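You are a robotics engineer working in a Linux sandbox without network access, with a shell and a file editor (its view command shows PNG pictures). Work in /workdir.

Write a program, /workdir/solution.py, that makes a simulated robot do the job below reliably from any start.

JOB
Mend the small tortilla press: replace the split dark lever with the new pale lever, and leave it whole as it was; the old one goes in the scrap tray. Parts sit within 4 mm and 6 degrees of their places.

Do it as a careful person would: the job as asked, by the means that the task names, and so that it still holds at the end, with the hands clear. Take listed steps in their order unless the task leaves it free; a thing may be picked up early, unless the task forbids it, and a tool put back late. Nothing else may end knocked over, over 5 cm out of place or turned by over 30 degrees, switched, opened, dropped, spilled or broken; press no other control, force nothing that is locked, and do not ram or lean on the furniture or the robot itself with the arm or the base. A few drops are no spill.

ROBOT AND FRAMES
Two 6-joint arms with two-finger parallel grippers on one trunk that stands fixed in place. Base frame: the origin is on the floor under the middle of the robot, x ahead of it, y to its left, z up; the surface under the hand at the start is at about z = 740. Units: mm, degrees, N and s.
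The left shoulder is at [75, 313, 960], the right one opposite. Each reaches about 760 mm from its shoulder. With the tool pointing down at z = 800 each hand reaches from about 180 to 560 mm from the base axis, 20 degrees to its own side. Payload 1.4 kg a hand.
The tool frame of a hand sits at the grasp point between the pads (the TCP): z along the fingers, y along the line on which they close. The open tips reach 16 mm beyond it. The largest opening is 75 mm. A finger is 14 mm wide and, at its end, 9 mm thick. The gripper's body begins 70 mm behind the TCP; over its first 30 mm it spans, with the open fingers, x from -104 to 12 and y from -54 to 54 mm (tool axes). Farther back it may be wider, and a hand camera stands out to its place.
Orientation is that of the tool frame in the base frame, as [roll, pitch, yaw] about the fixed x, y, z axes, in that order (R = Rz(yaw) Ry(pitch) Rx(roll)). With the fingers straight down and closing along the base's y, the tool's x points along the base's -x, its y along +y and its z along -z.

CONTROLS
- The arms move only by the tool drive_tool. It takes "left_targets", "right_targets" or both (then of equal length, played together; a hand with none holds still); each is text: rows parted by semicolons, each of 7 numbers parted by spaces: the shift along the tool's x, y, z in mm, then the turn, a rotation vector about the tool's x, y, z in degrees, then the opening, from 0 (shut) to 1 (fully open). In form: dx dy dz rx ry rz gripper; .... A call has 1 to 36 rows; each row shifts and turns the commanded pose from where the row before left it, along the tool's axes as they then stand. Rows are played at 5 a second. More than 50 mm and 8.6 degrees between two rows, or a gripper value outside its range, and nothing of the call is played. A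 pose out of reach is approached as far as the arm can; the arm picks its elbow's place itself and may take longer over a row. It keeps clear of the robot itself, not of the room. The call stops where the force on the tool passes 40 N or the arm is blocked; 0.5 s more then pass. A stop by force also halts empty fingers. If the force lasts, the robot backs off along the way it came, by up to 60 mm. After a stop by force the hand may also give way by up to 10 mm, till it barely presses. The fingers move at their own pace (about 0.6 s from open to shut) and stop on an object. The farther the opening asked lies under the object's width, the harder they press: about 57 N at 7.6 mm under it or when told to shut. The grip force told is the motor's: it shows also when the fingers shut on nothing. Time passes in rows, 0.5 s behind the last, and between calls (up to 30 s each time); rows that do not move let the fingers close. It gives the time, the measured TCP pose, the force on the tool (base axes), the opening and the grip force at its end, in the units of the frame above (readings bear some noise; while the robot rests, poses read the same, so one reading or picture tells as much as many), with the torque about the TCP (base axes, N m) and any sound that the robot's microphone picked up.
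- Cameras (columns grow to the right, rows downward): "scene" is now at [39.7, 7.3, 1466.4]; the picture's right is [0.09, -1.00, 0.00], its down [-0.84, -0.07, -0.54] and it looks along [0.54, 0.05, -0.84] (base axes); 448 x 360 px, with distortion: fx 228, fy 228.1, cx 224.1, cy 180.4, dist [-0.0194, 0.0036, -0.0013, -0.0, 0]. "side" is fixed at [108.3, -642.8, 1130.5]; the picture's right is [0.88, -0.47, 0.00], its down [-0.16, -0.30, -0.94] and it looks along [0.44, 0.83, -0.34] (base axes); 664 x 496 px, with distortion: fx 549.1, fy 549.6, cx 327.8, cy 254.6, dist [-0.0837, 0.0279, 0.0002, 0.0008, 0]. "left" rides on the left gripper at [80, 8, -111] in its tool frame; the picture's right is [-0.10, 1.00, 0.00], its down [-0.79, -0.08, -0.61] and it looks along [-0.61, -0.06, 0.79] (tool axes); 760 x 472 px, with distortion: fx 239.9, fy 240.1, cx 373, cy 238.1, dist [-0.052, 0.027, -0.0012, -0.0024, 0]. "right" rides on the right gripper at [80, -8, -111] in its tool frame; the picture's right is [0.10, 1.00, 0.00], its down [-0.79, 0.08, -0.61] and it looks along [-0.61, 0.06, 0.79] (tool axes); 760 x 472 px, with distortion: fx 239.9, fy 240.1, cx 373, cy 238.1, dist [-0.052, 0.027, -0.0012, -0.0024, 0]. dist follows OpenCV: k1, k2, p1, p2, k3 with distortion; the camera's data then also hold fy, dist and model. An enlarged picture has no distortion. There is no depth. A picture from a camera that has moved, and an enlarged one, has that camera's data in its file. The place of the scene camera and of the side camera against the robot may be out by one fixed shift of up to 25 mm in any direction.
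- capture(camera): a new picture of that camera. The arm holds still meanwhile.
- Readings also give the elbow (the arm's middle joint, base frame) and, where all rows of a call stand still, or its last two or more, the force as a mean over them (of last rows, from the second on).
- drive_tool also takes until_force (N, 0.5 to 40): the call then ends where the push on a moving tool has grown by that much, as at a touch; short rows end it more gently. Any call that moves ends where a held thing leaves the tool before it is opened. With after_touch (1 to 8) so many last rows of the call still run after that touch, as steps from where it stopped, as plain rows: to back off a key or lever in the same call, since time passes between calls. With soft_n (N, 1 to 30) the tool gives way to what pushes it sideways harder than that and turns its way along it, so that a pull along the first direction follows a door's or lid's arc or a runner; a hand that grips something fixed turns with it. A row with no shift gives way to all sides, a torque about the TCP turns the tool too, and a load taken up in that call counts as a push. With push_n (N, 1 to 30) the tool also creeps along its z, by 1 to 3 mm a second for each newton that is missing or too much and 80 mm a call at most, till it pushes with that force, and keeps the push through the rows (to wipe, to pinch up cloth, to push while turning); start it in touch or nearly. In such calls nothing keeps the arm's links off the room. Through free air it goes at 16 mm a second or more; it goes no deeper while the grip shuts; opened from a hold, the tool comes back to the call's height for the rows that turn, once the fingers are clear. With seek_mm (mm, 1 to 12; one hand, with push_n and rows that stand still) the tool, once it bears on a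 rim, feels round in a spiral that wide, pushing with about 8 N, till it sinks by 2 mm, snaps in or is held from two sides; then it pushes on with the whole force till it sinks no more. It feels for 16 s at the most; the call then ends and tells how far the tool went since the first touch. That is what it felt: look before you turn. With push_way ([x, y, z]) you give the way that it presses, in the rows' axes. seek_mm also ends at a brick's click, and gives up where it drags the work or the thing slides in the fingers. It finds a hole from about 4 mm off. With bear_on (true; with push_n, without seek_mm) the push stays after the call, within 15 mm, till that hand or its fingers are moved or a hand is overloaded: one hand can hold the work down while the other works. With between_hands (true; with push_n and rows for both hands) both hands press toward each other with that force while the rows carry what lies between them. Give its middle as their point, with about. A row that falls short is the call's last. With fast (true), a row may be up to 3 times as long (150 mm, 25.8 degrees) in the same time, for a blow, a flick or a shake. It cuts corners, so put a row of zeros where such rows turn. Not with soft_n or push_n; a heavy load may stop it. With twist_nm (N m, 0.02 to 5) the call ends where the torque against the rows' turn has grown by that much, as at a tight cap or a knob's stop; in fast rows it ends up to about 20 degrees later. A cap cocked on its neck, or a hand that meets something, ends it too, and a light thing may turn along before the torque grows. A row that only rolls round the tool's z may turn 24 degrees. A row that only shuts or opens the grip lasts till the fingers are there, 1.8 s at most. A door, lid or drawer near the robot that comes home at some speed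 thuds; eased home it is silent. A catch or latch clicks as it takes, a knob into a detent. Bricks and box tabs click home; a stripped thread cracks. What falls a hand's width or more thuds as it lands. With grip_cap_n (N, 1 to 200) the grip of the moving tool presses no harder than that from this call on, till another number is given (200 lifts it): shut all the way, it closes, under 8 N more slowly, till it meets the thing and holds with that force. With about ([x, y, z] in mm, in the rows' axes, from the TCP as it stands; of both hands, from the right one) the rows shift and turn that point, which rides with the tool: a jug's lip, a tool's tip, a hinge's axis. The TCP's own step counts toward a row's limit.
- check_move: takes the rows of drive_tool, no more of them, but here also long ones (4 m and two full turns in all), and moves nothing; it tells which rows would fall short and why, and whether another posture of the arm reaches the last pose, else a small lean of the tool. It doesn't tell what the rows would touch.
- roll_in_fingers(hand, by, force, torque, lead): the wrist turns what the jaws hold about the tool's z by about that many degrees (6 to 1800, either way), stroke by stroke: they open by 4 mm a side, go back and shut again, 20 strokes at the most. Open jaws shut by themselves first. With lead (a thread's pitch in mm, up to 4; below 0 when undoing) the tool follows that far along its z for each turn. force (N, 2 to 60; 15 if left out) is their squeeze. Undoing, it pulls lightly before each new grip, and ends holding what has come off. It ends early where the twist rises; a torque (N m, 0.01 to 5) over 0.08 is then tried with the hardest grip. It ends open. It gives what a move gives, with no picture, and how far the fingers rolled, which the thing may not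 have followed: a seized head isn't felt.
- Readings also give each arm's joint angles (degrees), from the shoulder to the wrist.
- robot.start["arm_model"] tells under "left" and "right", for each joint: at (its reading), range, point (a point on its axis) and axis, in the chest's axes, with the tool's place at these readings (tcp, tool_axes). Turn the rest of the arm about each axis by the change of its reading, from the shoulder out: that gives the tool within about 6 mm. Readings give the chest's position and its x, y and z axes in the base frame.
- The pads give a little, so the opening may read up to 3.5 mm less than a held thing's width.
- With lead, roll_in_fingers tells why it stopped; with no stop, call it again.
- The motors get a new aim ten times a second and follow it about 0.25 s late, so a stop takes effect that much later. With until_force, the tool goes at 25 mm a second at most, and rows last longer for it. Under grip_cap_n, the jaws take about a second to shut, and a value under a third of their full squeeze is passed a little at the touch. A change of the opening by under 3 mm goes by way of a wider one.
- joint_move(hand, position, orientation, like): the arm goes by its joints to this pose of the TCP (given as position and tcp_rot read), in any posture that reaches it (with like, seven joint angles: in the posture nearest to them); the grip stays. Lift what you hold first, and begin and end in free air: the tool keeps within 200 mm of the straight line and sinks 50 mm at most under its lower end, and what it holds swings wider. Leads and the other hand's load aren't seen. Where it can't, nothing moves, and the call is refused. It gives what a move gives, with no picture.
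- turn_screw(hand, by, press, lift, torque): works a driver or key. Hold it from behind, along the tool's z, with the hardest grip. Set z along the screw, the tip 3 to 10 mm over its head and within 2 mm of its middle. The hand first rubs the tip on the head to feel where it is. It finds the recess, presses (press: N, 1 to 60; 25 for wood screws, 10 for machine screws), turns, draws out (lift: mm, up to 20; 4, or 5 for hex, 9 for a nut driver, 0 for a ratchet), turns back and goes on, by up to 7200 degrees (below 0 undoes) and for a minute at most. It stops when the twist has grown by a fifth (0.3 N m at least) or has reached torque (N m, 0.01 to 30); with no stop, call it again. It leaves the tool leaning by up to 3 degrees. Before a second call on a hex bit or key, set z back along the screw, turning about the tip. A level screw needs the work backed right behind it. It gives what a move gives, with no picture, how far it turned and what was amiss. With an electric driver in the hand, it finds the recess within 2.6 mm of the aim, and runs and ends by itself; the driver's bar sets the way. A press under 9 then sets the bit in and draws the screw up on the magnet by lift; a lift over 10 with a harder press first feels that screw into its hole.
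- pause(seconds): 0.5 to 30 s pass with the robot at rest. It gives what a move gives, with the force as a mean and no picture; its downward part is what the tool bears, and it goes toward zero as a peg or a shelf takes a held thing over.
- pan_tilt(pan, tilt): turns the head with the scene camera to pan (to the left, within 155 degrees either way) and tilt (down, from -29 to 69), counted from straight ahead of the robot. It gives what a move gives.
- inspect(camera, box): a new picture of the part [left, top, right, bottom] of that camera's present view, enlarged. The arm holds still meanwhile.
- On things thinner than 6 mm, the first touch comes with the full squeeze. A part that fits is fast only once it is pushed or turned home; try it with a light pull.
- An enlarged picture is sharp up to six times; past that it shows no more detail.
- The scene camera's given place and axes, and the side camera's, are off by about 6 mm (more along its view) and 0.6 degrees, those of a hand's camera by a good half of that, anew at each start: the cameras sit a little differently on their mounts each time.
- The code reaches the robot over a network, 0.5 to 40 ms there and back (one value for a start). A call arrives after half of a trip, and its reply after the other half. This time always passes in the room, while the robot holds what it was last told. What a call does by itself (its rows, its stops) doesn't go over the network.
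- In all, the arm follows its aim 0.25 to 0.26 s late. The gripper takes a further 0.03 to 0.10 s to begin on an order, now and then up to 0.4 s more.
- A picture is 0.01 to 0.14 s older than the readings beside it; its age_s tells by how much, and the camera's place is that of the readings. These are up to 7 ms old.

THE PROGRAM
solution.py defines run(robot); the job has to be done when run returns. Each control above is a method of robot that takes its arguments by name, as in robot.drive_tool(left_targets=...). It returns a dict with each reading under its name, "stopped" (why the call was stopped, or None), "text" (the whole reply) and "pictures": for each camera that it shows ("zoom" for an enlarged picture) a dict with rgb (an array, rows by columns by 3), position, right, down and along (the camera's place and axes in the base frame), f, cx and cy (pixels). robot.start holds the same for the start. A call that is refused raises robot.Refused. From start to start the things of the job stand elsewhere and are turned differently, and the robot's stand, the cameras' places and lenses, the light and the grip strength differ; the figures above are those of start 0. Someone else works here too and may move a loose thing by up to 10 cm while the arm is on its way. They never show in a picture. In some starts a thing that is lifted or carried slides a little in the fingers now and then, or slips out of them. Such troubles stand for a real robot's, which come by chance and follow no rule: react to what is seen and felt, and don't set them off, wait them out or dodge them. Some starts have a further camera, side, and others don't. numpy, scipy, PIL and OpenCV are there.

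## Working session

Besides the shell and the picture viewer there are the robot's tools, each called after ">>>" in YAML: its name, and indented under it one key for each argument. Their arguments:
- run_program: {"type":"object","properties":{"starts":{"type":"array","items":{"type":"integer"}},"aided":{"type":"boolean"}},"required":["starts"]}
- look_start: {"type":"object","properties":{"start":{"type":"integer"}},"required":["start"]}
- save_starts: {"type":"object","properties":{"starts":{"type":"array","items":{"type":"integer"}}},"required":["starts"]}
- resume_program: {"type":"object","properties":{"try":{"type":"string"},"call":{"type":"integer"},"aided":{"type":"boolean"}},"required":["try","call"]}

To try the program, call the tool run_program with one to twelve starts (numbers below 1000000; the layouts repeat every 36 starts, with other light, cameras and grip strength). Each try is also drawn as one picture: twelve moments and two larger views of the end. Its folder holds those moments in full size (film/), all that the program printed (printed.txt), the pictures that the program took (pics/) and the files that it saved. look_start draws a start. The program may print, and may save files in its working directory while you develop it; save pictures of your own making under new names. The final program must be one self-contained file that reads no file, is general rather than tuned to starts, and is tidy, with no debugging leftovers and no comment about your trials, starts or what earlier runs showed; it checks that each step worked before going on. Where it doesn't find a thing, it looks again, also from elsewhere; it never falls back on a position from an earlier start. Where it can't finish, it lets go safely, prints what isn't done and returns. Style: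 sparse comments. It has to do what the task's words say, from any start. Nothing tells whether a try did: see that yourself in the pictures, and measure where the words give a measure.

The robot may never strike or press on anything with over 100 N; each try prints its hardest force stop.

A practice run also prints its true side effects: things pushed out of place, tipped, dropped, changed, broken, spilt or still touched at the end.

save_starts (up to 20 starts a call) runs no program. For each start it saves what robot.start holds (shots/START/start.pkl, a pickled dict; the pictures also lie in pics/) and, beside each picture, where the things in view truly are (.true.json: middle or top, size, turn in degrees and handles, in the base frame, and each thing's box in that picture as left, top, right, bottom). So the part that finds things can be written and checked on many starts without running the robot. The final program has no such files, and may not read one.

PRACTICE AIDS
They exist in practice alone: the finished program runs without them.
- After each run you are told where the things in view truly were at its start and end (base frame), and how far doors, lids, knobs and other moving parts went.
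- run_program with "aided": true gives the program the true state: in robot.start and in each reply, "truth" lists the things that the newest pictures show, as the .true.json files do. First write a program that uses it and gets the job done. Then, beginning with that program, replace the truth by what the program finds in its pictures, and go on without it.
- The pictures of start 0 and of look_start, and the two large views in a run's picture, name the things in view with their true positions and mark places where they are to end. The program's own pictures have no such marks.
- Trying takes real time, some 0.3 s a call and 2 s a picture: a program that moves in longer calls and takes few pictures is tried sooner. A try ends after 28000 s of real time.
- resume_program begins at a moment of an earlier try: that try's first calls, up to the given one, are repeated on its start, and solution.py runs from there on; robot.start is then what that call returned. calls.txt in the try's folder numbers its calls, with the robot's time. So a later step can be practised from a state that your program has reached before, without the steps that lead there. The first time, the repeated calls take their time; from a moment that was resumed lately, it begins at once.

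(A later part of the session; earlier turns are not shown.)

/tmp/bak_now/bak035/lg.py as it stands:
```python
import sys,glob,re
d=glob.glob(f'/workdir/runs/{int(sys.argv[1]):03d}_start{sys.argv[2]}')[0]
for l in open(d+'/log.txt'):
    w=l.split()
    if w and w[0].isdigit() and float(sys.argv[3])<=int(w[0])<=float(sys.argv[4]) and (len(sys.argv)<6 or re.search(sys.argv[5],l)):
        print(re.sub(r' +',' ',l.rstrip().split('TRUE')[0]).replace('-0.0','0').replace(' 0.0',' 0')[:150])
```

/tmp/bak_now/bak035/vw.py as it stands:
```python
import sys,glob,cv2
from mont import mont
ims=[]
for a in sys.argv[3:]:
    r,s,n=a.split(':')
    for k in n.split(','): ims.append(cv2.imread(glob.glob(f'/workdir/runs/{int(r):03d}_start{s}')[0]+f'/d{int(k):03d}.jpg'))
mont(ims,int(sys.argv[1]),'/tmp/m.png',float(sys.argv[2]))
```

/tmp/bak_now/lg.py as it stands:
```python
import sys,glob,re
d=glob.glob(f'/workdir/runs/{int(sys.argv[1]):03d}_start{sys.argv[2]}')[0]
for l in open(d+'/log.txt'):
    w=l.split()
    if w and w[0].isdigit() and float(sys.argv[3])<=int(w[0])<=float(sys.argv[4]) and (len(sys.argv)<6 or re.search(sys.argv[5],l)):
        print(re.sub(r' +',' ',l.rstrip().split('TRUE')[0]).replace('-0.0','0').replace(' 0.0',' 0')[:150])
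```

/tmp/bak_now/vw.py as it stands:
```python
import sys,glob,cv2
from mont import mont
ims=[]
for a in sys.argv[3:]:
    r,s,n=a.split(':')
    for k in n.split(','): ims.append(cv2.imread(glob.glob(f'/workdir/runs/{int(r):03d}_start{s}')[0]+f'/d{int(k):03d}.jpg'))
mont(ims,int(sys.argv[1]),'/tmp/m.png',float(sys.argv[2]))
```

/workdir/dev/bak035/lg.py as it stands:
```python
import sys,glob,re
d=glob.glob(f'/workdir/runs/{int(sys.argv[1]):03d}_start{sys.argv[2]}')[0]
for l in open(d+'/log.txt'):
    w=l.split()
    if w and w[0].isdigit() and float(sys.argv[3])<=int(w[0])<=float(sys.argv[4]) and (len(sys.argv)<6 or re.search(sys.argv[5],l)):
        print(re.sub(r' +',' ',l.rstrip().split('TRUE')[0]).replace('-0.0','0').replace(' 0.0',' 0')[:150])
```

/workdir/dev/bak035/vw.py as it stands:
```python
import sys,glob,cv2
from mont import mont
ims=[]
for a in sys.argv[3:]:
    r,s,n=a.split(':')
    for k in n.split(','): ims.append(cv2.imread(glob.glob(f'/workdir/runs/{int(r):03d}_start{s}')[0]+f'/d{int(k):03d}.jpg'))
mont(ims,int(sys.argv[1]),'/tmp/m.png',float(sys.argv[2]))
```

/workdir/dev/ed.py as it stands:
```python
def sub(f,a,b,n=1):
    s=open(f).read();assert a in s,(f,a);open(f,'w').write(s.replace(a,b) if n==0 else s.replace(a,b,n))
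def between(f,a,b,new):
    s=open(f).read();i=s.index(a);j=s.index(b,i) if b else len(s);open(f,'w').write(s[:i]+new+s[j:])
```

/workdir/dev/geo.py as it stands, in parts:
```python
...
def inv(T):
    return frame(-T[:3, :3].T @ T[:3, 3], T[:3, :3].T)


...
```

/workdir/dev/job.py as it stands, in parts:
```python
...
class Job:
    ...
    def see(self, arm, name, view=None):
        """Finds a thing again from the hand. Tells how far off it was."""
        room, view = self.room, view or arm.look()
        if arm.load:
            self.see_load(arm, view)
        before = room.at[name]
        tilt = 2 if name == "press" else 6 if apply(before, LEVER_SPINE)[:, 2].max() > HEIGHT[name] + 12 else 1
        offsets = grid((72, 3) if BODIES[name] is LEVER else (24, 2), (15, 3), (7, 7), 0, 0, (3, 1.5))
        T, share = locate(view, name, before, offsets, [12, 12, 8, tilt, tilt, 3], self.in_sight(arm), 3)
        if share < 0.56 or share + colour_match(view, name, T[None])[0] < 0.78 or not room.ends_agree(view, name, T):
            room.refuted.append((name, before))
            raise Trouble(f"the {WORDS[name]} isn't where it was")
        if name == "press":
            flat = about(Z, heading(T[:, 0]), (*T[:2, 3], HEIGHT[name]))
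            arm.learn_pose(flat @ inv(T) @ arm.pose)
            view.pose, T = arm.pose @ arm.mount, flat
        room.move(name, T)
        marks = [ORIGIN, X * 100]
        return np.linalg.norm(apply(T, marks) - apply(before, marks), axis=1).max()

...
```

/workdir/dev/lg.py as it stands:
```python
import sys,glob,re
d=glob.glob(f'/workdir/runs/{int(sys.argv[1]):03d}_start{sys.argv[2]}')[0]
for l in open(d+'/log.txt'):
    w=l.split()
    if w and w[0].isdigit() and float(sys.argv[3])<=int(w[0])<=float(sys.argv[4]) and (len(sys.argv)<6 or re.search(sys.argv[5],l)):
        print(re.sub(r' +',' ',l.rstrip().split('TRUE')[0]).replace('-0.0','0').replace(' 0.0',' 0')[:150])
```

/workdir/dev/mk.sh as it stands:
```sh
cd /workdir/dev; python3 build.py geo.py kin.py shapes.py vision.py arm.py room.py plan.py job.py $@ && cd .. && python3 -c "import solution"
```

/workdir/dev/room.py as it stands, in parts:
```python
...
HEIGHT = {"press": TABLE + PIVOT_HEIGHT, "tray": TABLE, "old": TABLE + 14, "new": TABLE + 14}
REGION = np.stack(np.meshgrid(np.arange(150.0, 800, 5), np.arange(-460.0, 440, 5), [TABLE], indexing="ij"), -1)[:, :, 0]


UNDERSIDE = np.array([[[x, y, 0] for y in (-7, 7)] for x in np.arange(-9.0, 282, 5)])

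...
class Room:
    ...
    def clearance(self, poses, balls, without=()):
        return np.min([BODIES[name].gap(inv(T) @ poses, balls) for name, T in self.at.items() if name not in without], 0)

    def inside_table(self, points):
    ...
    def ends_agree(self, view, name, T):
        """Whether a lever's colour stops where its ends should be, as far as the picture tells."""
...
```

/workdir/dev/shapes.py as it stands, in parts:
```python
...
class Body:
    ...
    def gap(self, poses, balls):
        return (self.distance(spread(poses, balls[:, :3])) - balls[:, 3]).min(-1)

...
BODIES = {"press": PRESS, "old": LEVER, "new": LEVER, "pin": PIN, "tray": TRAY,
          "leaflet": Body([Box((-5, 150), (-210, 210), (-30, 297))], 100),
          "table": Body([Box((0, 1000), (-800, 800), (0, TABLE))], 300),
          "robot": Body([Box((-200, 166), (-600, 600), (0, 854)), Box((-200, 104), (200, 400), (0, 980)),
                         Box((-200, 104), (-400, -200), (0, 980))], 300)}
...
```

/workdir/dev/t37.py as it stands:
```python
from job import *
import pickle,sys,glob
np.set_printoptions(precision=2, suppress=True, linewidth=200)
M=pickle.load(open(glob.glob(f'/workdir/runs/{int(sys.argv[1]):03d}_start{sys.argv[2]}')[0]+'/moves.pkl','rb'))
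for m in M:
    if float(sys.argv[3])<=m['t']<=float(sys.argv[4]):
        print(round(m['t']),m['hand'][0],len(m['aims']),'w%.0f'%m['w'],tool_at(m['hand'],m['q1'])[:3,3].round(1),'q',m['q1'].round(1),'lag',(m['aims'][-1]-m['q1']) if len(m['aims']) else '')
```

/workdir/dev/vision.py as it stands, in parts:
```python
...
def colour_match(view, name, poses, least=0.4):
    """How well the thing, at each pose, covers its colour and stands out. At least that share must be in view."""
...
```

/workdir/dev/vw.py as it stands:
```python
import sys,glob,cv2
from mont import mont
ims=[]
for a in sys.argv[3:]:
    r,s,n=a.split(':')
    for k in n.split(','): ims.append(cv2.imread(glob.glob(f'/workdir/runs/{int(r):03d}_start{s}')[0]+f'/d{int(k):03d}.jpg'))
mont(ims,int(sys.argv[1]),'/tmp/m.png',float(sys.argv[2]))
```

>>> run_program:
  starts: [108,109,110,111,112,113,114,115,116,117,118,119]
  aided: true

```text
start 108: the program ran to its end; ended at 345 s after 188 calls; force stops 0; side effects: none; picture: runs/040_start108/film.png
truly, at the start (base frame, mm): small tortilla press middle [483.0, 148.0, 798.0], turned -110.0 degrees; new pale lever middle [479.0, -69.0, 754.0], turned -178.0 degrees; red-knobbed pivot pin middle [517.0, 264.0, 838.0], turned -111.0 degrees; split dark lever middle [477.0, 134.0, 838.0], turned -110.0 degrees; mend tray top [462.0, -200.0, 744.0], turned -90.0 degrees; small tortilla press lid middle [484.0, 157.0, 797.0], turned to -0.0 degrees (shut 0.0, open 105.0); scrap tray middle [462.0, -200.0, 757.0], turned -90.0 degrees
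truly, at the end (base frame, mm): small tortilla press middle [483.0, 148.0, 798.0], turned -110.0 degrees; new pale lever middle [478.0, 134.0, 838.0], turned -110.0 degrees; red-knobbed pivot pin middle [517.0, 264.0, 838.0], turned -111.0 degrees; split dark lever middle [463.0, -203.0, 758.0], turned -180.0 degrees; mend tray top [462.0, -200.0, 744.0], turned -90.0 degrees; scrap tray middle [462.0, -200.0, 757.0], turned -90.0 degrees; small tortilla press lid middle [484.0, 157.0, 797.0], turned to -0.0 degrees (shut 0.0, open 105.0)
truly, parts that move: small tortilla press lid turns from 0 (shut) to 105 (open) degrees: -0 at the start, -0 to -0 on the way, -0 at the end
Done: the pale lever is pinned in the press and the dark one lies in the scrap tray.

start 109: the program ran to its end; ended at 396 s after 226 calls; force stops 0; side effects: none; picture: runs/040_start109/film.png
truly, at the start (base frame, mm): small tortilla press middle [545.0, 127.0, 798.0], turned -54.0 degrees; new pale lever middle [547.0, -87.0, 754.0], turned -2.0 degrees; red-knobbed pivot pin middle [467.0, 218.0, 838.0], turned -54.0 degrees; split dark lever middle [554.0, 114.0, 838.0], turned -54.0 degrees; mend tray top [512.0, -200.0, 744.0], turned -90.0 degrees; small tortilla press lid middle [538.0, 132.0, 797.0], turned to -0.0 degrees (shut 0.0, open 105.0); scrap tray middle [512.0, -200.0, 757.0], turned -90.0 degrees
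truly, at the end (base frame, mm): small tortilla press middle [545.0, 127.0, 798.0], turned -54.0 degrees; new pale lever middle [554.0, 113.0, 838.0], turned -54.0 degrees; red-knobbed pivot pin middle [467.0, 218.0, 838.0], turned -54.0 degrees; split dark lever middle [519.0, -200.0, 758.0], turned 179.0 degrees; mend tray top [512.0, -200.0, 744.0], turned -90.0 degrees; scrap tray middle [512.0, -200.0, 757.0], turned -90.0 degrees
truly, parts that move: small tortilla press lid turns from 0 (shut) to 105 (open) degrees: -0 at the start, -0 to -0 on the way, -0 at the end
t197 grasp Setback: the pale lever isn't where it was.
Done: the pale lever is pinned in the press and the dark one lies in the scrap tray.

start 110: the program ran to its end; ended at 376 s after 206 calls; force stops 0; side effects: none; picture: runs/040_start110/film.png
truly, at the start (base frame, mm): small tortilla press middle [336.0, 95.0, 798.0], turned -125.0 degrees; new pale lever middle [329.0, -152.0, 754.0], turned -4.0 degrees; red-knobbed pivot pin middle [398.0, 198.0, 838.0], turned -125.0 degrees; split dark lever middle [327.0, 83.0, 838.0], turned -125.0 degrees; mend tray top [362.0, -250.0, 744.0], turned -90.0 degrees; small tortilla press lid middle [339.0, 103.0, 797.0], turned to -0.0 degrees (shut 0.0, open 105.0); scrap tray middle [362.0, -250.0, 757.0], turned -90.0 degrees; leaflet middle [655.0, 66.0, 873.0], turned -88.0 degrees
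truly, at the end (base frame, mm): small tortilla press middle [336.0, 95.0, 798.0], turned -125.0 degrees; new pale lever middle [328.0, 82.0, 838.0], turned -125.0 degrees; red-knobbed pivot pin middle [399.0, 198.0, 838.0], turned -125.0 degrees; split dark lever middle [360.0, -251.0, 758.0], turned -179.0 degrees; mend tray top [362.0, -250.0, 744.0], turned -90.0 degrees; scrap tray middle [362.0, -250.0, 757.0], turned -90.0 degrees; small tortilla press lid middle [339.0, 103.0, 797.0], turned to -0.0 degrees (shut 0.0, open 105.0)
truly, parts that move: small tortilla press lid turns from 0 (shut) to 105 (open) degrees: -0 at the start, -0 to -0 on the way, -0 at the end
t198 settle Setback: the left arm fell short: out of reach.
Done: the pale lever is pinned in the press and the dark one lies in the scrap tray.

start 111: the program ran to its end; ended at 400 s after 217 calls; force stops 0; side effects: none; picture: runs/040_start111/film.png
truly, at the start (base frame, mm): small tortilla press middle [461.0, 181.0, 798.0], turned -111.0 degrees; new pale lever middle [457.0, -48.0, 754.0], turned 3.0 degrees; red-knobbed pivot pin middle [496.0, 296.0, 838.0], turned -111.0 degrees; split dark lever middle [455.0, 167.0, 838.0], turned -111.0 degrees; mend tray top [462.0, -150.0, 744.0], turned -90.0 degrees; small tortilla press lid middle [462.0, 190.0, 797.0], turned to -0.0 degrees (shut 0.0, open 105.0); scrap tray middle [462.0, -150.0, 757.0], turned -90.0 degrees
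truly, at the end (base frame, mm): small tortilla press middle [461.0, 181.0, 798.0], turned -111.0 degrees; new pale lever middle [456.0, 166.0, 838.0], turned -111.0 degrees; red-knobbed pivot pin middle [497.0, 296.0, 838.0], turned -111.0 degrees; split dark lever middle [464.0, -147.0, 758.0], turned -179.0 degrees; mend tray top [462.0, -150.0, 744.0], turned -90.0 degrees; small tortilla press lid middle [462.0, 190.0, 797.0], turned to -0.0 degrees (shut 0.0, open 105.0)
truly, parts that move: small tortilla press lid turns from 0 (shut) to 105 (open) degrees: -0 at the start, -0 to -0 on the way, -0 at the end
t146 grasp Setback: the dark lever isn't where it was.
Done: the pale lever is pinned in the press and the dark one lies in the scrap tray.

start 112: the program ran to its end; ended at 316 s after 174 calls; force stops 0; side effects: none; picture: runs/040_start112/film.png
truly, at the start (base frame, mm): small tortilla press middle [450.0, 128.0, 798.0], turned -93.0 degrees; new pale lever middle [344.0, -94.0, 754.0], turned 6.0 degrees; red-knobbed pivot pin middle [448.0, 249.0, 838.0], turned -93.0 degrees; split dark lever middle [450.0, 113.0, 838.0], turned -93.0 degrees; mend tray top [362.0, -250.0, 744.0], turned -90.0 degrees; small tortilla press lid middle [449.0, 136.0, 797.0], turned to -0.0 degrees (shut 0.0, open 105.0); scrap tray middle [362.0, -250.0, 757.0], turned -90.0 degrees
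truly, at the end (base frame, mm): small tortilla press middle [450.0, 128.0, 798.0], turned -93.0 degrees; new pale lever middle [450.0, 113.0, 838.0], turned -93.0 degrees; red-knobbed pivot pin middle [448.0, 249.0, 838.0], turned -93.0 degrees; split dark lever middle [361.0, -251.0, 758.0], turned -180.0 degrees; mend tray top [362.0, -250.0, 744.0], turned -90.0 degrees; scrap tray middle [362.0, -250.0, 757.0], turned -90.0 degrees; small tortilla press lid middle [449.0, 136.0, 797.0], turned to -0.0 degrees (shut 0.0, open 105.0)
truly, parts that move: small tortilla press lid turns from 0 (shut) to 105 (open) degrees: -0 at the start, -0 to -0 on the way, -0 at the end
Done: the pale lever is pinned in the press and the dark one lies in the scrap tray.

start 113: the program ran to its end; ended at 391 s after 227 calls; force stops 0; side effects: none; picture: runs/040_start113/film.png
truly, at the start (base frame, mm): small tortilla press middle [525.0, 35.0, 798.0], turned -64.0 degrees; new pale lever middle [562.0, -180.0, 754.0], turned -4.0 degrees; red-knobbed pivot pin middle [465.0, 140.0, 838.0], turned -64.0 degrees; split dark lever middle [531.0, 21.0, 838.0], turned -64.0 degrees; mend tray top [562.0, -300.0, 744.0], turned -90.0 degrees; small tortilla press lid middle [519.0, 42.0, 797.0], turned to -0.0 degrees (shut 0.0, open 105.0); scrap tray middle [562.0, -300.0, 757.0], turned -90.0 degrees
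truly, at the end (base frame, mm): small tortilla press middle [525.0, 35.0, 798.0], turned -65.0 degrees; new pale lever middle [532.0, 21.0, 838.0], turned -65.0 degrees; red-knobbed pivot pin middle [466.0, 140.0, 838.0], turned -65.0 degrees; split dark lever middle [558.0, -303.0, 758.0], turned -179.0 degrees; mend tray top [562.0, -300.0, 744.0], turned -90.0 degrees; scrap tray middle [562.0, -300.0, 757.0], turned -90.0 degrees
truly, parts that move: small tortilla press lid turns from 0 (shut) to 105 (open) degrees: -0 at the start, -0 to -0 on the way, -0 at the end
Done: the pale lever is pinned in the press and the dark one lies in the scrap tray.

start 114: the program ran to its end; ended at 410 s after 246 calls; force stops 0; side effects: none; picture: runs/040_start114/film.png
truly, at the start (base frame, mm): small tortilla press middle [486.0, 176.0, 798.0], turned -93.0 degrees; new pale lever middle [534.0, -15.0, 754.0], turned -2.0 degrees; red-knobbed pivot pin middle [483.0, 297.0, 838.0], turned -93.0 degrees; split dark lever middle [485.0, 161.0, 838.0], turned -93.0 degrees; mend tray top [512.0, -150.0, 744.0], turned -90.0 degrees; small tortilla press lid middle [484.0, 185.0, 797.0], turned to -0.0 degrees (shut 0.0, open 105.0); scrap tray middle [512.0, -150.0, 757.0], turned -90.0 degrees
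truly, at the end (base frame, mm): small tortilla press middle [486.0, 176.0, 798.0], turned -93.0 degrees; new pale lever middle [485.0, 160.0, 838.0], turned -93.0 degrees; red-knobbed pivot pin middle [484.0, 297.0, 838.0], turned -93.0 degrees; split dark lever middle [507.0, -153.0, 758.0], turned -180.0 degrees; mend tray top [512.0, -150.0, 744.0], turned -90.0 degrees; small tortilla press lid middle [484.0, 185.0, 797.0], turned to -0.0 degrees (shut 0.0, open 105.0)
truly, parts that move: small tortilla press lid turns from 0 (shut) to 105 (open) degrees: -0 at the start, -0 to -0 on the way, -0 at the end
t103 grasp Setback: the press isn't where it was.
Done: the pale lever is pinned in the press and the dark one lies in the scrap tray.

start 115: the program ran to its end; ended at 344 s after 198 calls; force stops 0; side effects: none; picture: runs/040_start115/film.png
truly, at the start (base frame, mm): small tortilla press middle [397.0, 4.0, 798.0], turned -104.0 degrees; new pale lever middle [446.0, -202.0, 754.0], turned 4.0 degrees; red-knobbed pivot pin middle [418.0, 123.0, 838.0], turned -104.0 degrees; split dark lever middle [393.0, -11.0, 838.0], turned -104.0 degrees; mend tray top [412.0, -300.0, 744.0], turned -90.0 degrees; small tortilla press lid middle [397.0, 13.0, 797.0], turned to -0.0 degrees (shut 0.0, open 105.0); scrap tray middle [412.0, -300.0, 757.0], turned -90.0 degrees; leaflet middle [736.0, -112.0, 873.0], turned -95.0 degrees
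truly, at the end (base frame, mm): small tortilla press middle [397.0, 4.0, 798.0], turned -104.0 degrees; new pale lever middle [394.0, -11.0, 838.0], turned -104.0 degrees; red-knobbed pivot pin middle [419.0, 123.0, 838.0], turned -104.0 degrees; split dark lever middle [409.0, -300.0, 758.0], turned -180.0 degrees; mend tray top [412.0, -300.0, 744.0], turned -90.0 degrees; scrap tray middle [412.0, -300.0, 757.0], turned -90.0 degrees
truly, parts that move: small tortilla press lid turns from 0 (shut) to 105 (open) degrees: -0 at the start, -0 to -0 on the way, -0 at the end
Done: the pale lever is pinned in the press and the dark one lies in the scrap tray.

start 116: the program ran to its end; ended at 456 s after 280 calls; force stops 0; side effects: none; picture: runs/040_start116/film.png
truly, at the start (base frame, mm): small tortilla press middle [518.0, 199.0, 798.0], turned -40.0 degrees; new pale lever middle [505.0, -39.0, 754.0], turned 174.0 degrees; red-knobbed pivot pin middle [421.0, 271.0, 838.0], turned -40.0 degrees; split dark lever middle [530.0, 189.0, 838.0], turned -40.0 degrees; mend tray top [527.0, -172.0, 744.0], turned 82.0 degrees; scrap tray middle [527.0, -172.0, 757.0], turned 82.0 degrees; small tortilla press lid middle [511.0, 203.0, 797.0], turned to -0.0 degrees (shut 0.0, open 105.0)
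truly, at the end (base frame, mm): small tortilla press middle [518.0, 199.0, 798.0], turned -40.0 degrees; new pale lever middle [528.0, 188.0, 838.0], turned -41.0 degrees; red-knobbed pivot pin middle [421.0, 271.0, 838.0], turned -40.0 degrees; split dark lever middle [529.0, -177.0, 758.0], turned -9.0 degrees; mend tray top [527.0, -172.0, 744.0], turned 82.0 degrees; small tortilla press lid middle [511.0, 203.0, 797.0], turned to -0.0 degrees (shut 0.0, open 105.0)
truly, parts that move: small tortilla press lid turns from 0 (shut) to 105 (open) degrees: -0 at the start, -0 to -0 on the way, -0 at the end
Done: the pale lever is pinned in the press and the dark one lies in the scrap tray.

start 117: the program ran to its end; ended at 628 s after 336 calls; force stops 0; side effects: none; picture: runs/040_start117/film.png
truly, at the start (base frame, mm): small tortilla press middle [496.0, 57.0, 798.0], turned -80.0 degrees; new pale lever middle [536.0, -138.0, 754.0], turned 4.0 degrees; red-knobbed pivot pin middle [466.0, 174.0, 838.0], turned -80.0 degrees; split dark lever middle [499.0, 42.0, 838.0], turned -80.0 degrees; mend tray top [512.0, -250.0, 744.0], turned -90.0 degrees; small tortilla press lid middle [492.0, 65.0, 797.0], turned to -0.0 degrees (shut 0.0, open 105.0); scrap tray middle [512.0, -250.0, 757.0], turned -90.0 degrees
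truly, at the end (base frame, mm): small tortilla press middle [496.0, 58.0, 798.0], turned -80.0 degrees; new pale lever middle [499.0, 42.0, 838.0], turned -80.0 degrees; red-knobbed pivot pin middle [466.0, 174.0, 838.0], turned -79.0 degrees; split dark lever middle [514.0, -250.0, 758.0], turned -178.0 degrees; mend tray top [512.0, -250.0, 744.0], turned -90.0 degrees; scrap tray middle [512.0, -250.0, 757.0], turned -90.0 degrees
truly, parts that move: small tortilla press lid turns from 0 (shut) to 105 (open) degrees: -0 at the start, -0 to -0 on the way, -0 at the end
t142 grasp Setback: the dark lever isn't where it was.
t197 grasp Setback: the hand doesn't get to the dark lever.
t279 grasp Setback: the dark lever isn't where it was.
t321 grasp Setback: the dark lever isn't where it was.
Done: the pale lever is pinned in the press and the dark one lies in the scrap tray.

start 118: the program ran to its end; ended at 377 s after 226 calls; force stops 0; side effects: none; picture: runs/040_start118/film.png
truly, at the start (base frame, mm): small tortilla press middle [562.0, 171.0, 798.0], turned -59.0 degrees; new pale lever middle [500.0, -68.0, 754.0], turned -6.0 degrees; red-knobbed pivot pin middle [493.0, 269.0, 838.0], turned -59.0 degrees; split dark lever middle [569.0, 157.0, 838.0], turned -59.0 degrees; mend tray top [512.0, -200.0, 744.0], turned -90.0 degrees; scrap tray middle [512.0, -200.0, 757.0], turned -90.0 degrees; small tortilla press lid middle [556.0, 177.0, 797.0], turned to -0.0 degrees (shut 0.0, open 105.0)
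truly, at the end (base frame, mm): small tortilla press middle [562.0, 171.0, 798.0], turned -59.0 degrees; new pale lever middle [570.0, 157.0, 838.0], turned -60.0 degrees; red-knobbed pivot pin middle [493.0, 270.0, 838.0], turned -59.0 degrees; split dark lever middle [511.0, -199.0, 758.0], turned -180.0 degrees; mend tray top [512.0, -200.0, 744.0], turned -90.0 degrees
truly, parts that move: small tortilla press lid turns from 0 (shut) to 105 (open) degrees: -0 at the start, -0 to -0 on the way, -0 at the end
Done: the pale lever is pinned in the press and the dark one lies in the scrap tray.

start 119: the program ran to its end; ended at 408 s after 251 calls; force stops 0; side effects: none; picture: runs/040_start119/film.png
truly, at the start (base frame, mm): small tortilla press middle [442.0, 5.0, 798.0], turned -56.0 degrees; new pale lever middle [517.0, -234.0, 754.0], turned 2.0 degrees; red-knobbed pivot pin middle [368.0, 99.0, 838.0], turned -56.0 degrees; split dark lever middle [451.0, -8.0, 838.0], turned -56.0 degrees; mend tray top [462.0, -350.0, 744.0], turned -90.0 degrees; small tortilla press lid middle [436.0, 10.0, 797.0], turned to -0.0 degrees (shut 0.0, open 105.0); scrap tray middle [462.0, -350.0, 757.0], turned -90.0 degrees
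truly, at the end (base frame, mm): small tortilla press middle [442.0, 5.0, 798.0], turned -56.0 degrees; new pale lever middle [452.0, -8.0, 838.0], turned -56.0 degrees; red-knobbed pivot pin middle [368.0, 100.0, 838.0], turned -56.0 degrees; split dark lever middle [461.0, -352.0, 758.0], turned -179.0 degrees; mend tray top [462.0, -350.0, 744.0], turned -90.0 degrees; scrap tray middle [462.0, -350.0, 757.0], turned -90.0 degrees
truly, parts that move: small tortilla press lid turns from 0 (shut) to 105 (open) degrees: -0 at the start, -0 to -0 on the way, -0 at the end
Done: the pale lever is pinned in the press and the dark one lies in the scrap tray.
```

```bash
cd /workdir/dev; python3 lg.py 40 110 185 200 | cut -c1-150 | tail -12; echo; python3 lg.py 40 114 92 104 | cut -c1-150; echo; python3 lg.py 40 117 120 380 'plan|!!|hunt old|old q|settle|fingers 0|hold|STOP' | cut -c1-150
```

```text
 187 93 #21 new q0.81 c0.90 d -19.0 -1.7 11.8 0.1 0.2 0.3
 191 96 #22 new q0.83 c0.96 d -0.7 0.1 -2.2 0 0.2 -0.3
 194 97 settle 6.6 [-4.9 3.9 1.6] F [-0.5, 1.8, 0.3]
 198 101 !! settle Trouble('the left arm fell short: out of reach')
 198 101 recover
 199 102 let_go left
 200 103 fingers 54.0 53.6 0.1

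 92 48 check_pivot
 98 51 #11 press q0.71 c0.79 d 0.3 -2.5 -1.3 -0.2 0.3 0.1
 98 51 #11 old q0.92 c0.51 d -0.1 -0.5 -0.1 0 0 0
 98 51 #11 pin q0.73 c0.44 d -0.4 -0.1 0 0 0 -0.4
 98 51 fork out 57.6 old -0.6 
 98 51 move_lever old
 98 51 plan left x 120.0 tw 0 p 24 from [493.1 304.1 838. ] -94 to [330. 241. 754.] -90 relay
 98 51 grasp left old
 104 54 #12 press q0.53 c0.74 d -6.9 0 0.3 0.4 0.1 -0.3
 104 54 !! grasp Trouble("the press isn't where it was")
 104 54 recover

 122 63 settle 1.8 [ 0.6 -1.5 -0.5] F [0.1, -0.5, 0.3]
 126 66 plan right x 120.0 tw 180 p 24 from [345. 121. 754.] -90 to [ 662.3 -246.2 758. ] -180 scrap
 142 71 #16 old q0.22 c0.04 d -10.9 20.4 8.8 0 0.1 -2.7
 142 71 !! grasp Trouble("the dark lever isn't where it was")
 154 78 hunt old [378.3 34.6 754. ] -83.7 [([362.0, 27.0, 754.0], -84.0)]
 154 79 hunt old [377.5 34.6 754. ] -83.8 [([362.0, 27.0, 754.0], -84.0)]
 168 83 plan right x 62.0 tw 180 p 35 from [363. 168.1 754. ] -84 to [ 662.1 -246.3 758. ] -180 scrap
 187 88 #22 old q0.96 c0.48 d -4.0 2.6 3.4 0 0.1 -0.1
 192 91 #23 old q0.92 c0.84 d -10.9 -2.3 -3.0 0 -0.3 0.6
 196 94 settle 2.4 [-0.3 -0.7 -2.1] F [1.6, 0.3, 0.3]
 198 95 !! grasp Trouble("the hand doesn't get to the dark lever")
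 212 103 hunt old [377.8 34.4 754. ] -83.7 [([362.0, 27.0, 754.0], -84.0)]
 212 104 hunt old [377. 34.5 754. ] -83.9 [([362.0, 27.0, 754.0], -84.0)]
 227 108 plan left x 160.0 tw 0 p 10 from [362.8 168. 754. ] -84 to [345. 121. 754.] -90 relay
 234 111 #29 old q0.82 c0.83 d 4.1 3.2 -1.7 0 0 -0.1
 241 114 #30 old q0.87 c0.93 d 0.3 0.5 2.0 0 -0.2 0
 243 115 settle 0.7 [ 0.6 0.2 -0.1] F [-2.3, 3.3, 0.6]
 249 120 settle 1.8 [ 1. -0.4 1.2] F [-1.3, 0.5, -1.3]
 250 121 fingers 0 27.6 51.6
 252 123 #31 old q0.76 c0.92 d 0.6 -1.0 -3.2 0 -1.0 0.3
 252 123 hold [159.6 0.3 7. ] pitch 8.7 w 27.6 on press -2.8 -126.7 -49.7 -0.1 -1.2 -4.1
 255 125 #32 old q0.80 c0.58 d -0.1 0 0.5 0 0.1 -0.1
 255 125 hold [159.6 0.5 6.7] pitch 8.8 w 27.6 on press 35.7 -156.0 -45.3 -0.3 -0.1 -10.4
 258 127 settle 1.4 [ 0.6 0.8 -0.8] F [-0.9, 1.2, 0.1]
 263 130 plan right x 120.0 tw 180 p 24 from [345. 121. 754.] -90 to [ 662.1 -246.3 758. ] -180 scrap
 280 135 #33 old q0.79 c0.22 d -6.9 -3.3 -0.3 0 -0.2 1.1
 280 135 !! grasp Trouble("the dark lever isn't where it was")
 292 142 hunt old [343.5 -8.3 754. ] -89.5 [([328.0, -16.0, 754.0], -89.0)]
 292 143 hunt old [343. -7.9 754. ] 90.4 [([328.0, -16.0, 754.0], -89.0)]
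 307 147 plan right x 120.0 tw 0 p 17 from [ 344. -142.1 754. ] 90 to [ 393.5 -246.6 758. ] 0 scrap
 321 151 #39 old q0.52 c0.51 d 5.9 5.6 0.9 0 0 -0.4
 321 151 !! grasp Trouble("the dark lever isn't where it was")
 334 158 hunt old [343.5 -8.6 754. ] -89.5 [([328.0, -16.0, 754.0], -89.0)]
 334 159 hunt old [342.8 -8.6 754. ] -89.8 [([328.0, -16.0, 754.0], -89.0)]
 347 163 plan right x 120.0 tw 180 p 24 from [342.3 125.7 754. ] -90 to [ 662.1 -246.3 758. ] -180 scrap
 362 167 #45 old q0.72 c0.67 d -1.6 1.2 0.8 0 -0.1 0.7
 366 170 #46 old q0.86 c0.57 d -2.5 -0.7 -0.9 0 -0.1 -0.1
 368 171 settle 3.5 [ 0.7 2.2 -2.6] F [0.2, -0.6, 0.9]
 370 173 settle 0.9 [-0.3 0. -0.9] F [1.2, 0.4, -0.5]
 372 174 fingers 0 27.3 52.0
 374 176 #47 old q0.81 c0.50 d -0.4 0.6 1.6 0 0.5 -0.3
 374 176 hold [120.1 -0. 8.3] pitch 23.4 w 27.3 on press 28.9 -158.5 -47.8 -0.8 -0.3 -9.2
```

```bash
cd /workdir/dev; python3 vw.py 3 0.62 40:114:12 40:117:22,23,33,35,39; python3 t37.py 40 110 190 199; python3 t37.py 40 117 192 198; grep -A3 "^ *19[5-8].*drive" ../runs/040_start110/calls.txt | head -5 | cut -c1-200
```

```text
191 l 5 w54 [ 303.9 -137.1  802.9] q [-62.2  60.3  53.2  64.4  18.6 -81.2] lag [ 0.09  1.66  0.36 -0.91 -0.99  0.54]
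191 l 1 w54 [ 303.8 -136.6  802.8] q [-62.2  60.3  53.1  64.6  18.6 -81.2] lag [ 0.16 -0.02  0.2  -0.25 -0.11  0.07]
194 l 1 w54 [ 304.  -136.6  802.9] q [-62.2  60.4  53.   64.6  18.6 -81.2] lag [ 0.16  0.04  0.01 -0.01  0.11 -0.04]
196 l 5 w54 [ 304.3 -142.   773.3] q [-62.4  63.3  54.3  60.   18.6 -81.2] lag [-0.76  0.98  2.4  -2.15  0.02  0.19]
198 l 2 w54 [ 303.9 -142.   773.2] q [-62.5  63.3  54.2  60.1  18.6 -81.3] lag [-1.14  0.03  0.12  1.34  0.01  0.01]
199 l 1 w54 [ 303.9 -142.   773.2] q [-62.5  63.3  54.2  60.1  18.6 -81.3] lag [-0.12  0.06 -0.06  0.03  0.11 -0.07]
192 r 1 w38 [352.7  97.3 792.4] q [ 47.9  45.6  87.4  23.6  26.6 -39.5] lag [-0.18  0.06  0.06 -0.03  0.11 -0.07]
194 r 2 w38 [351.8 108.8 792.9] q [ 48.8  46.7  85.3  23.7  26.6 -39.4] lag [ 0.41  1.64 -1.08 -0.07  0.07  0.82]
195 r 2 w38 [351.2 108.7 792.1] q [ 48.9  46.8  85.3  23.7  26.6 -39.1] lag [ 0.15  1.98 -0.06 -1.24  1.21  0.73]
196 r 1 w38 [351.2 108.7 792.1] q [ 48.9  46.8  85.3  23.7  26.6 -39.1] lag [ 0.18  0.06 -0.01 -0.02  0.09  0.07]
198 r 5 w38 [349.6 107.7 773.2] q [ 49.   49.   86.   21.4  26.5 -39.1] lag [ 0.45  3.59  0.25 -2.68 -0.99 -0.17]
196 354.1 s drive_tool
197 355.5 s drive_tool
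198 357.4 s drive_tool
199 362.6 s drive_tool
200 363.3 s drive_tool
```

View /tmp/m.png

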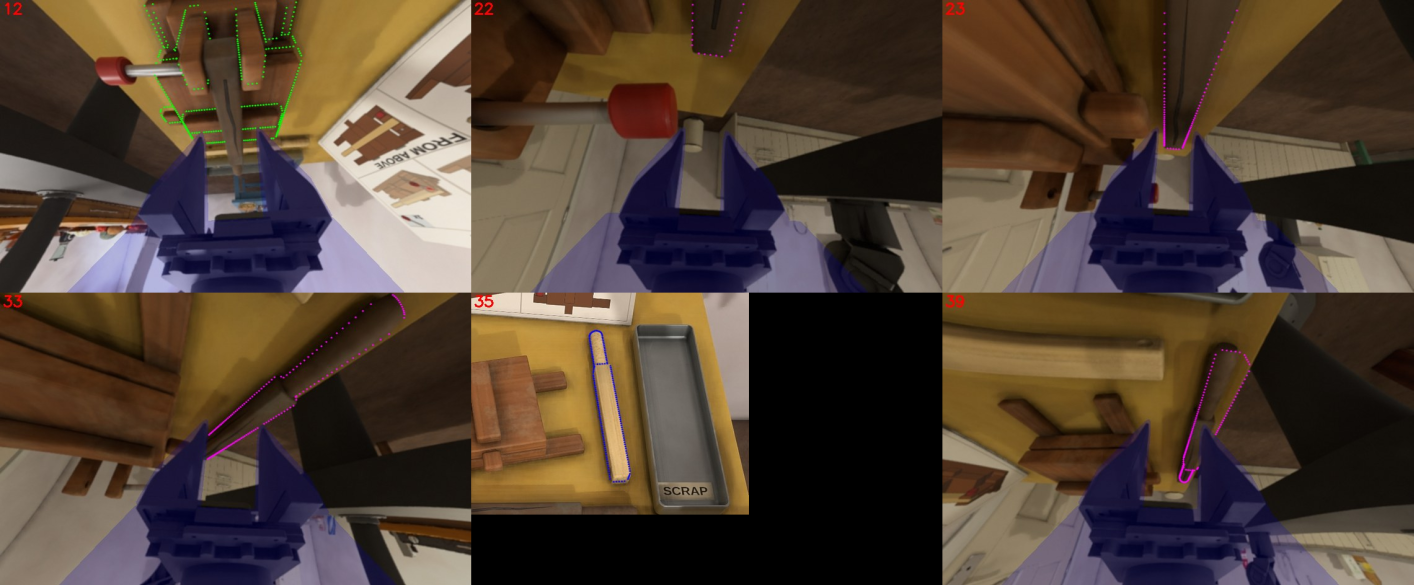

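```bash
cd /workdir/dev; cat > /tmp/p.py <<'E'
from ed import *
sub('job.py','''        if share < 0.56 or share + colour_match(view, name, T[None])[0] < 0.78 or not room.ends_agree(view, name, T):
''','''        likeness = share + colour_match(view, name, T[None])[0]
        if share < 0.5 or likeness < (0.78 if share > 0.56 else 1.2) or share < 0.75 and not room.ends_agree(view, name, T):
''')
sub('room.py','''        return np.min([BODIES[name].gap(inv(T) @ poses, balls) for name, T in self.at.items() if name not in without], 0)
''','''        return np.min([BODIES[name].gap(inv(T) @ poses, balls) - PIN_BERTH * (name == "pin")
                       for name, T in self.at.items() if name not in without], 0)
''')
sub('room.py','''[:, :, 0]


UNDERSIDE''','''[:, :, 0]
PIN_BERTH = 8.0
UNDERSIDE''')
E
PYTHONPATH=. python3 /tmp/p.py; sh mk.sh dbg.py
```

```text
(no output)
```

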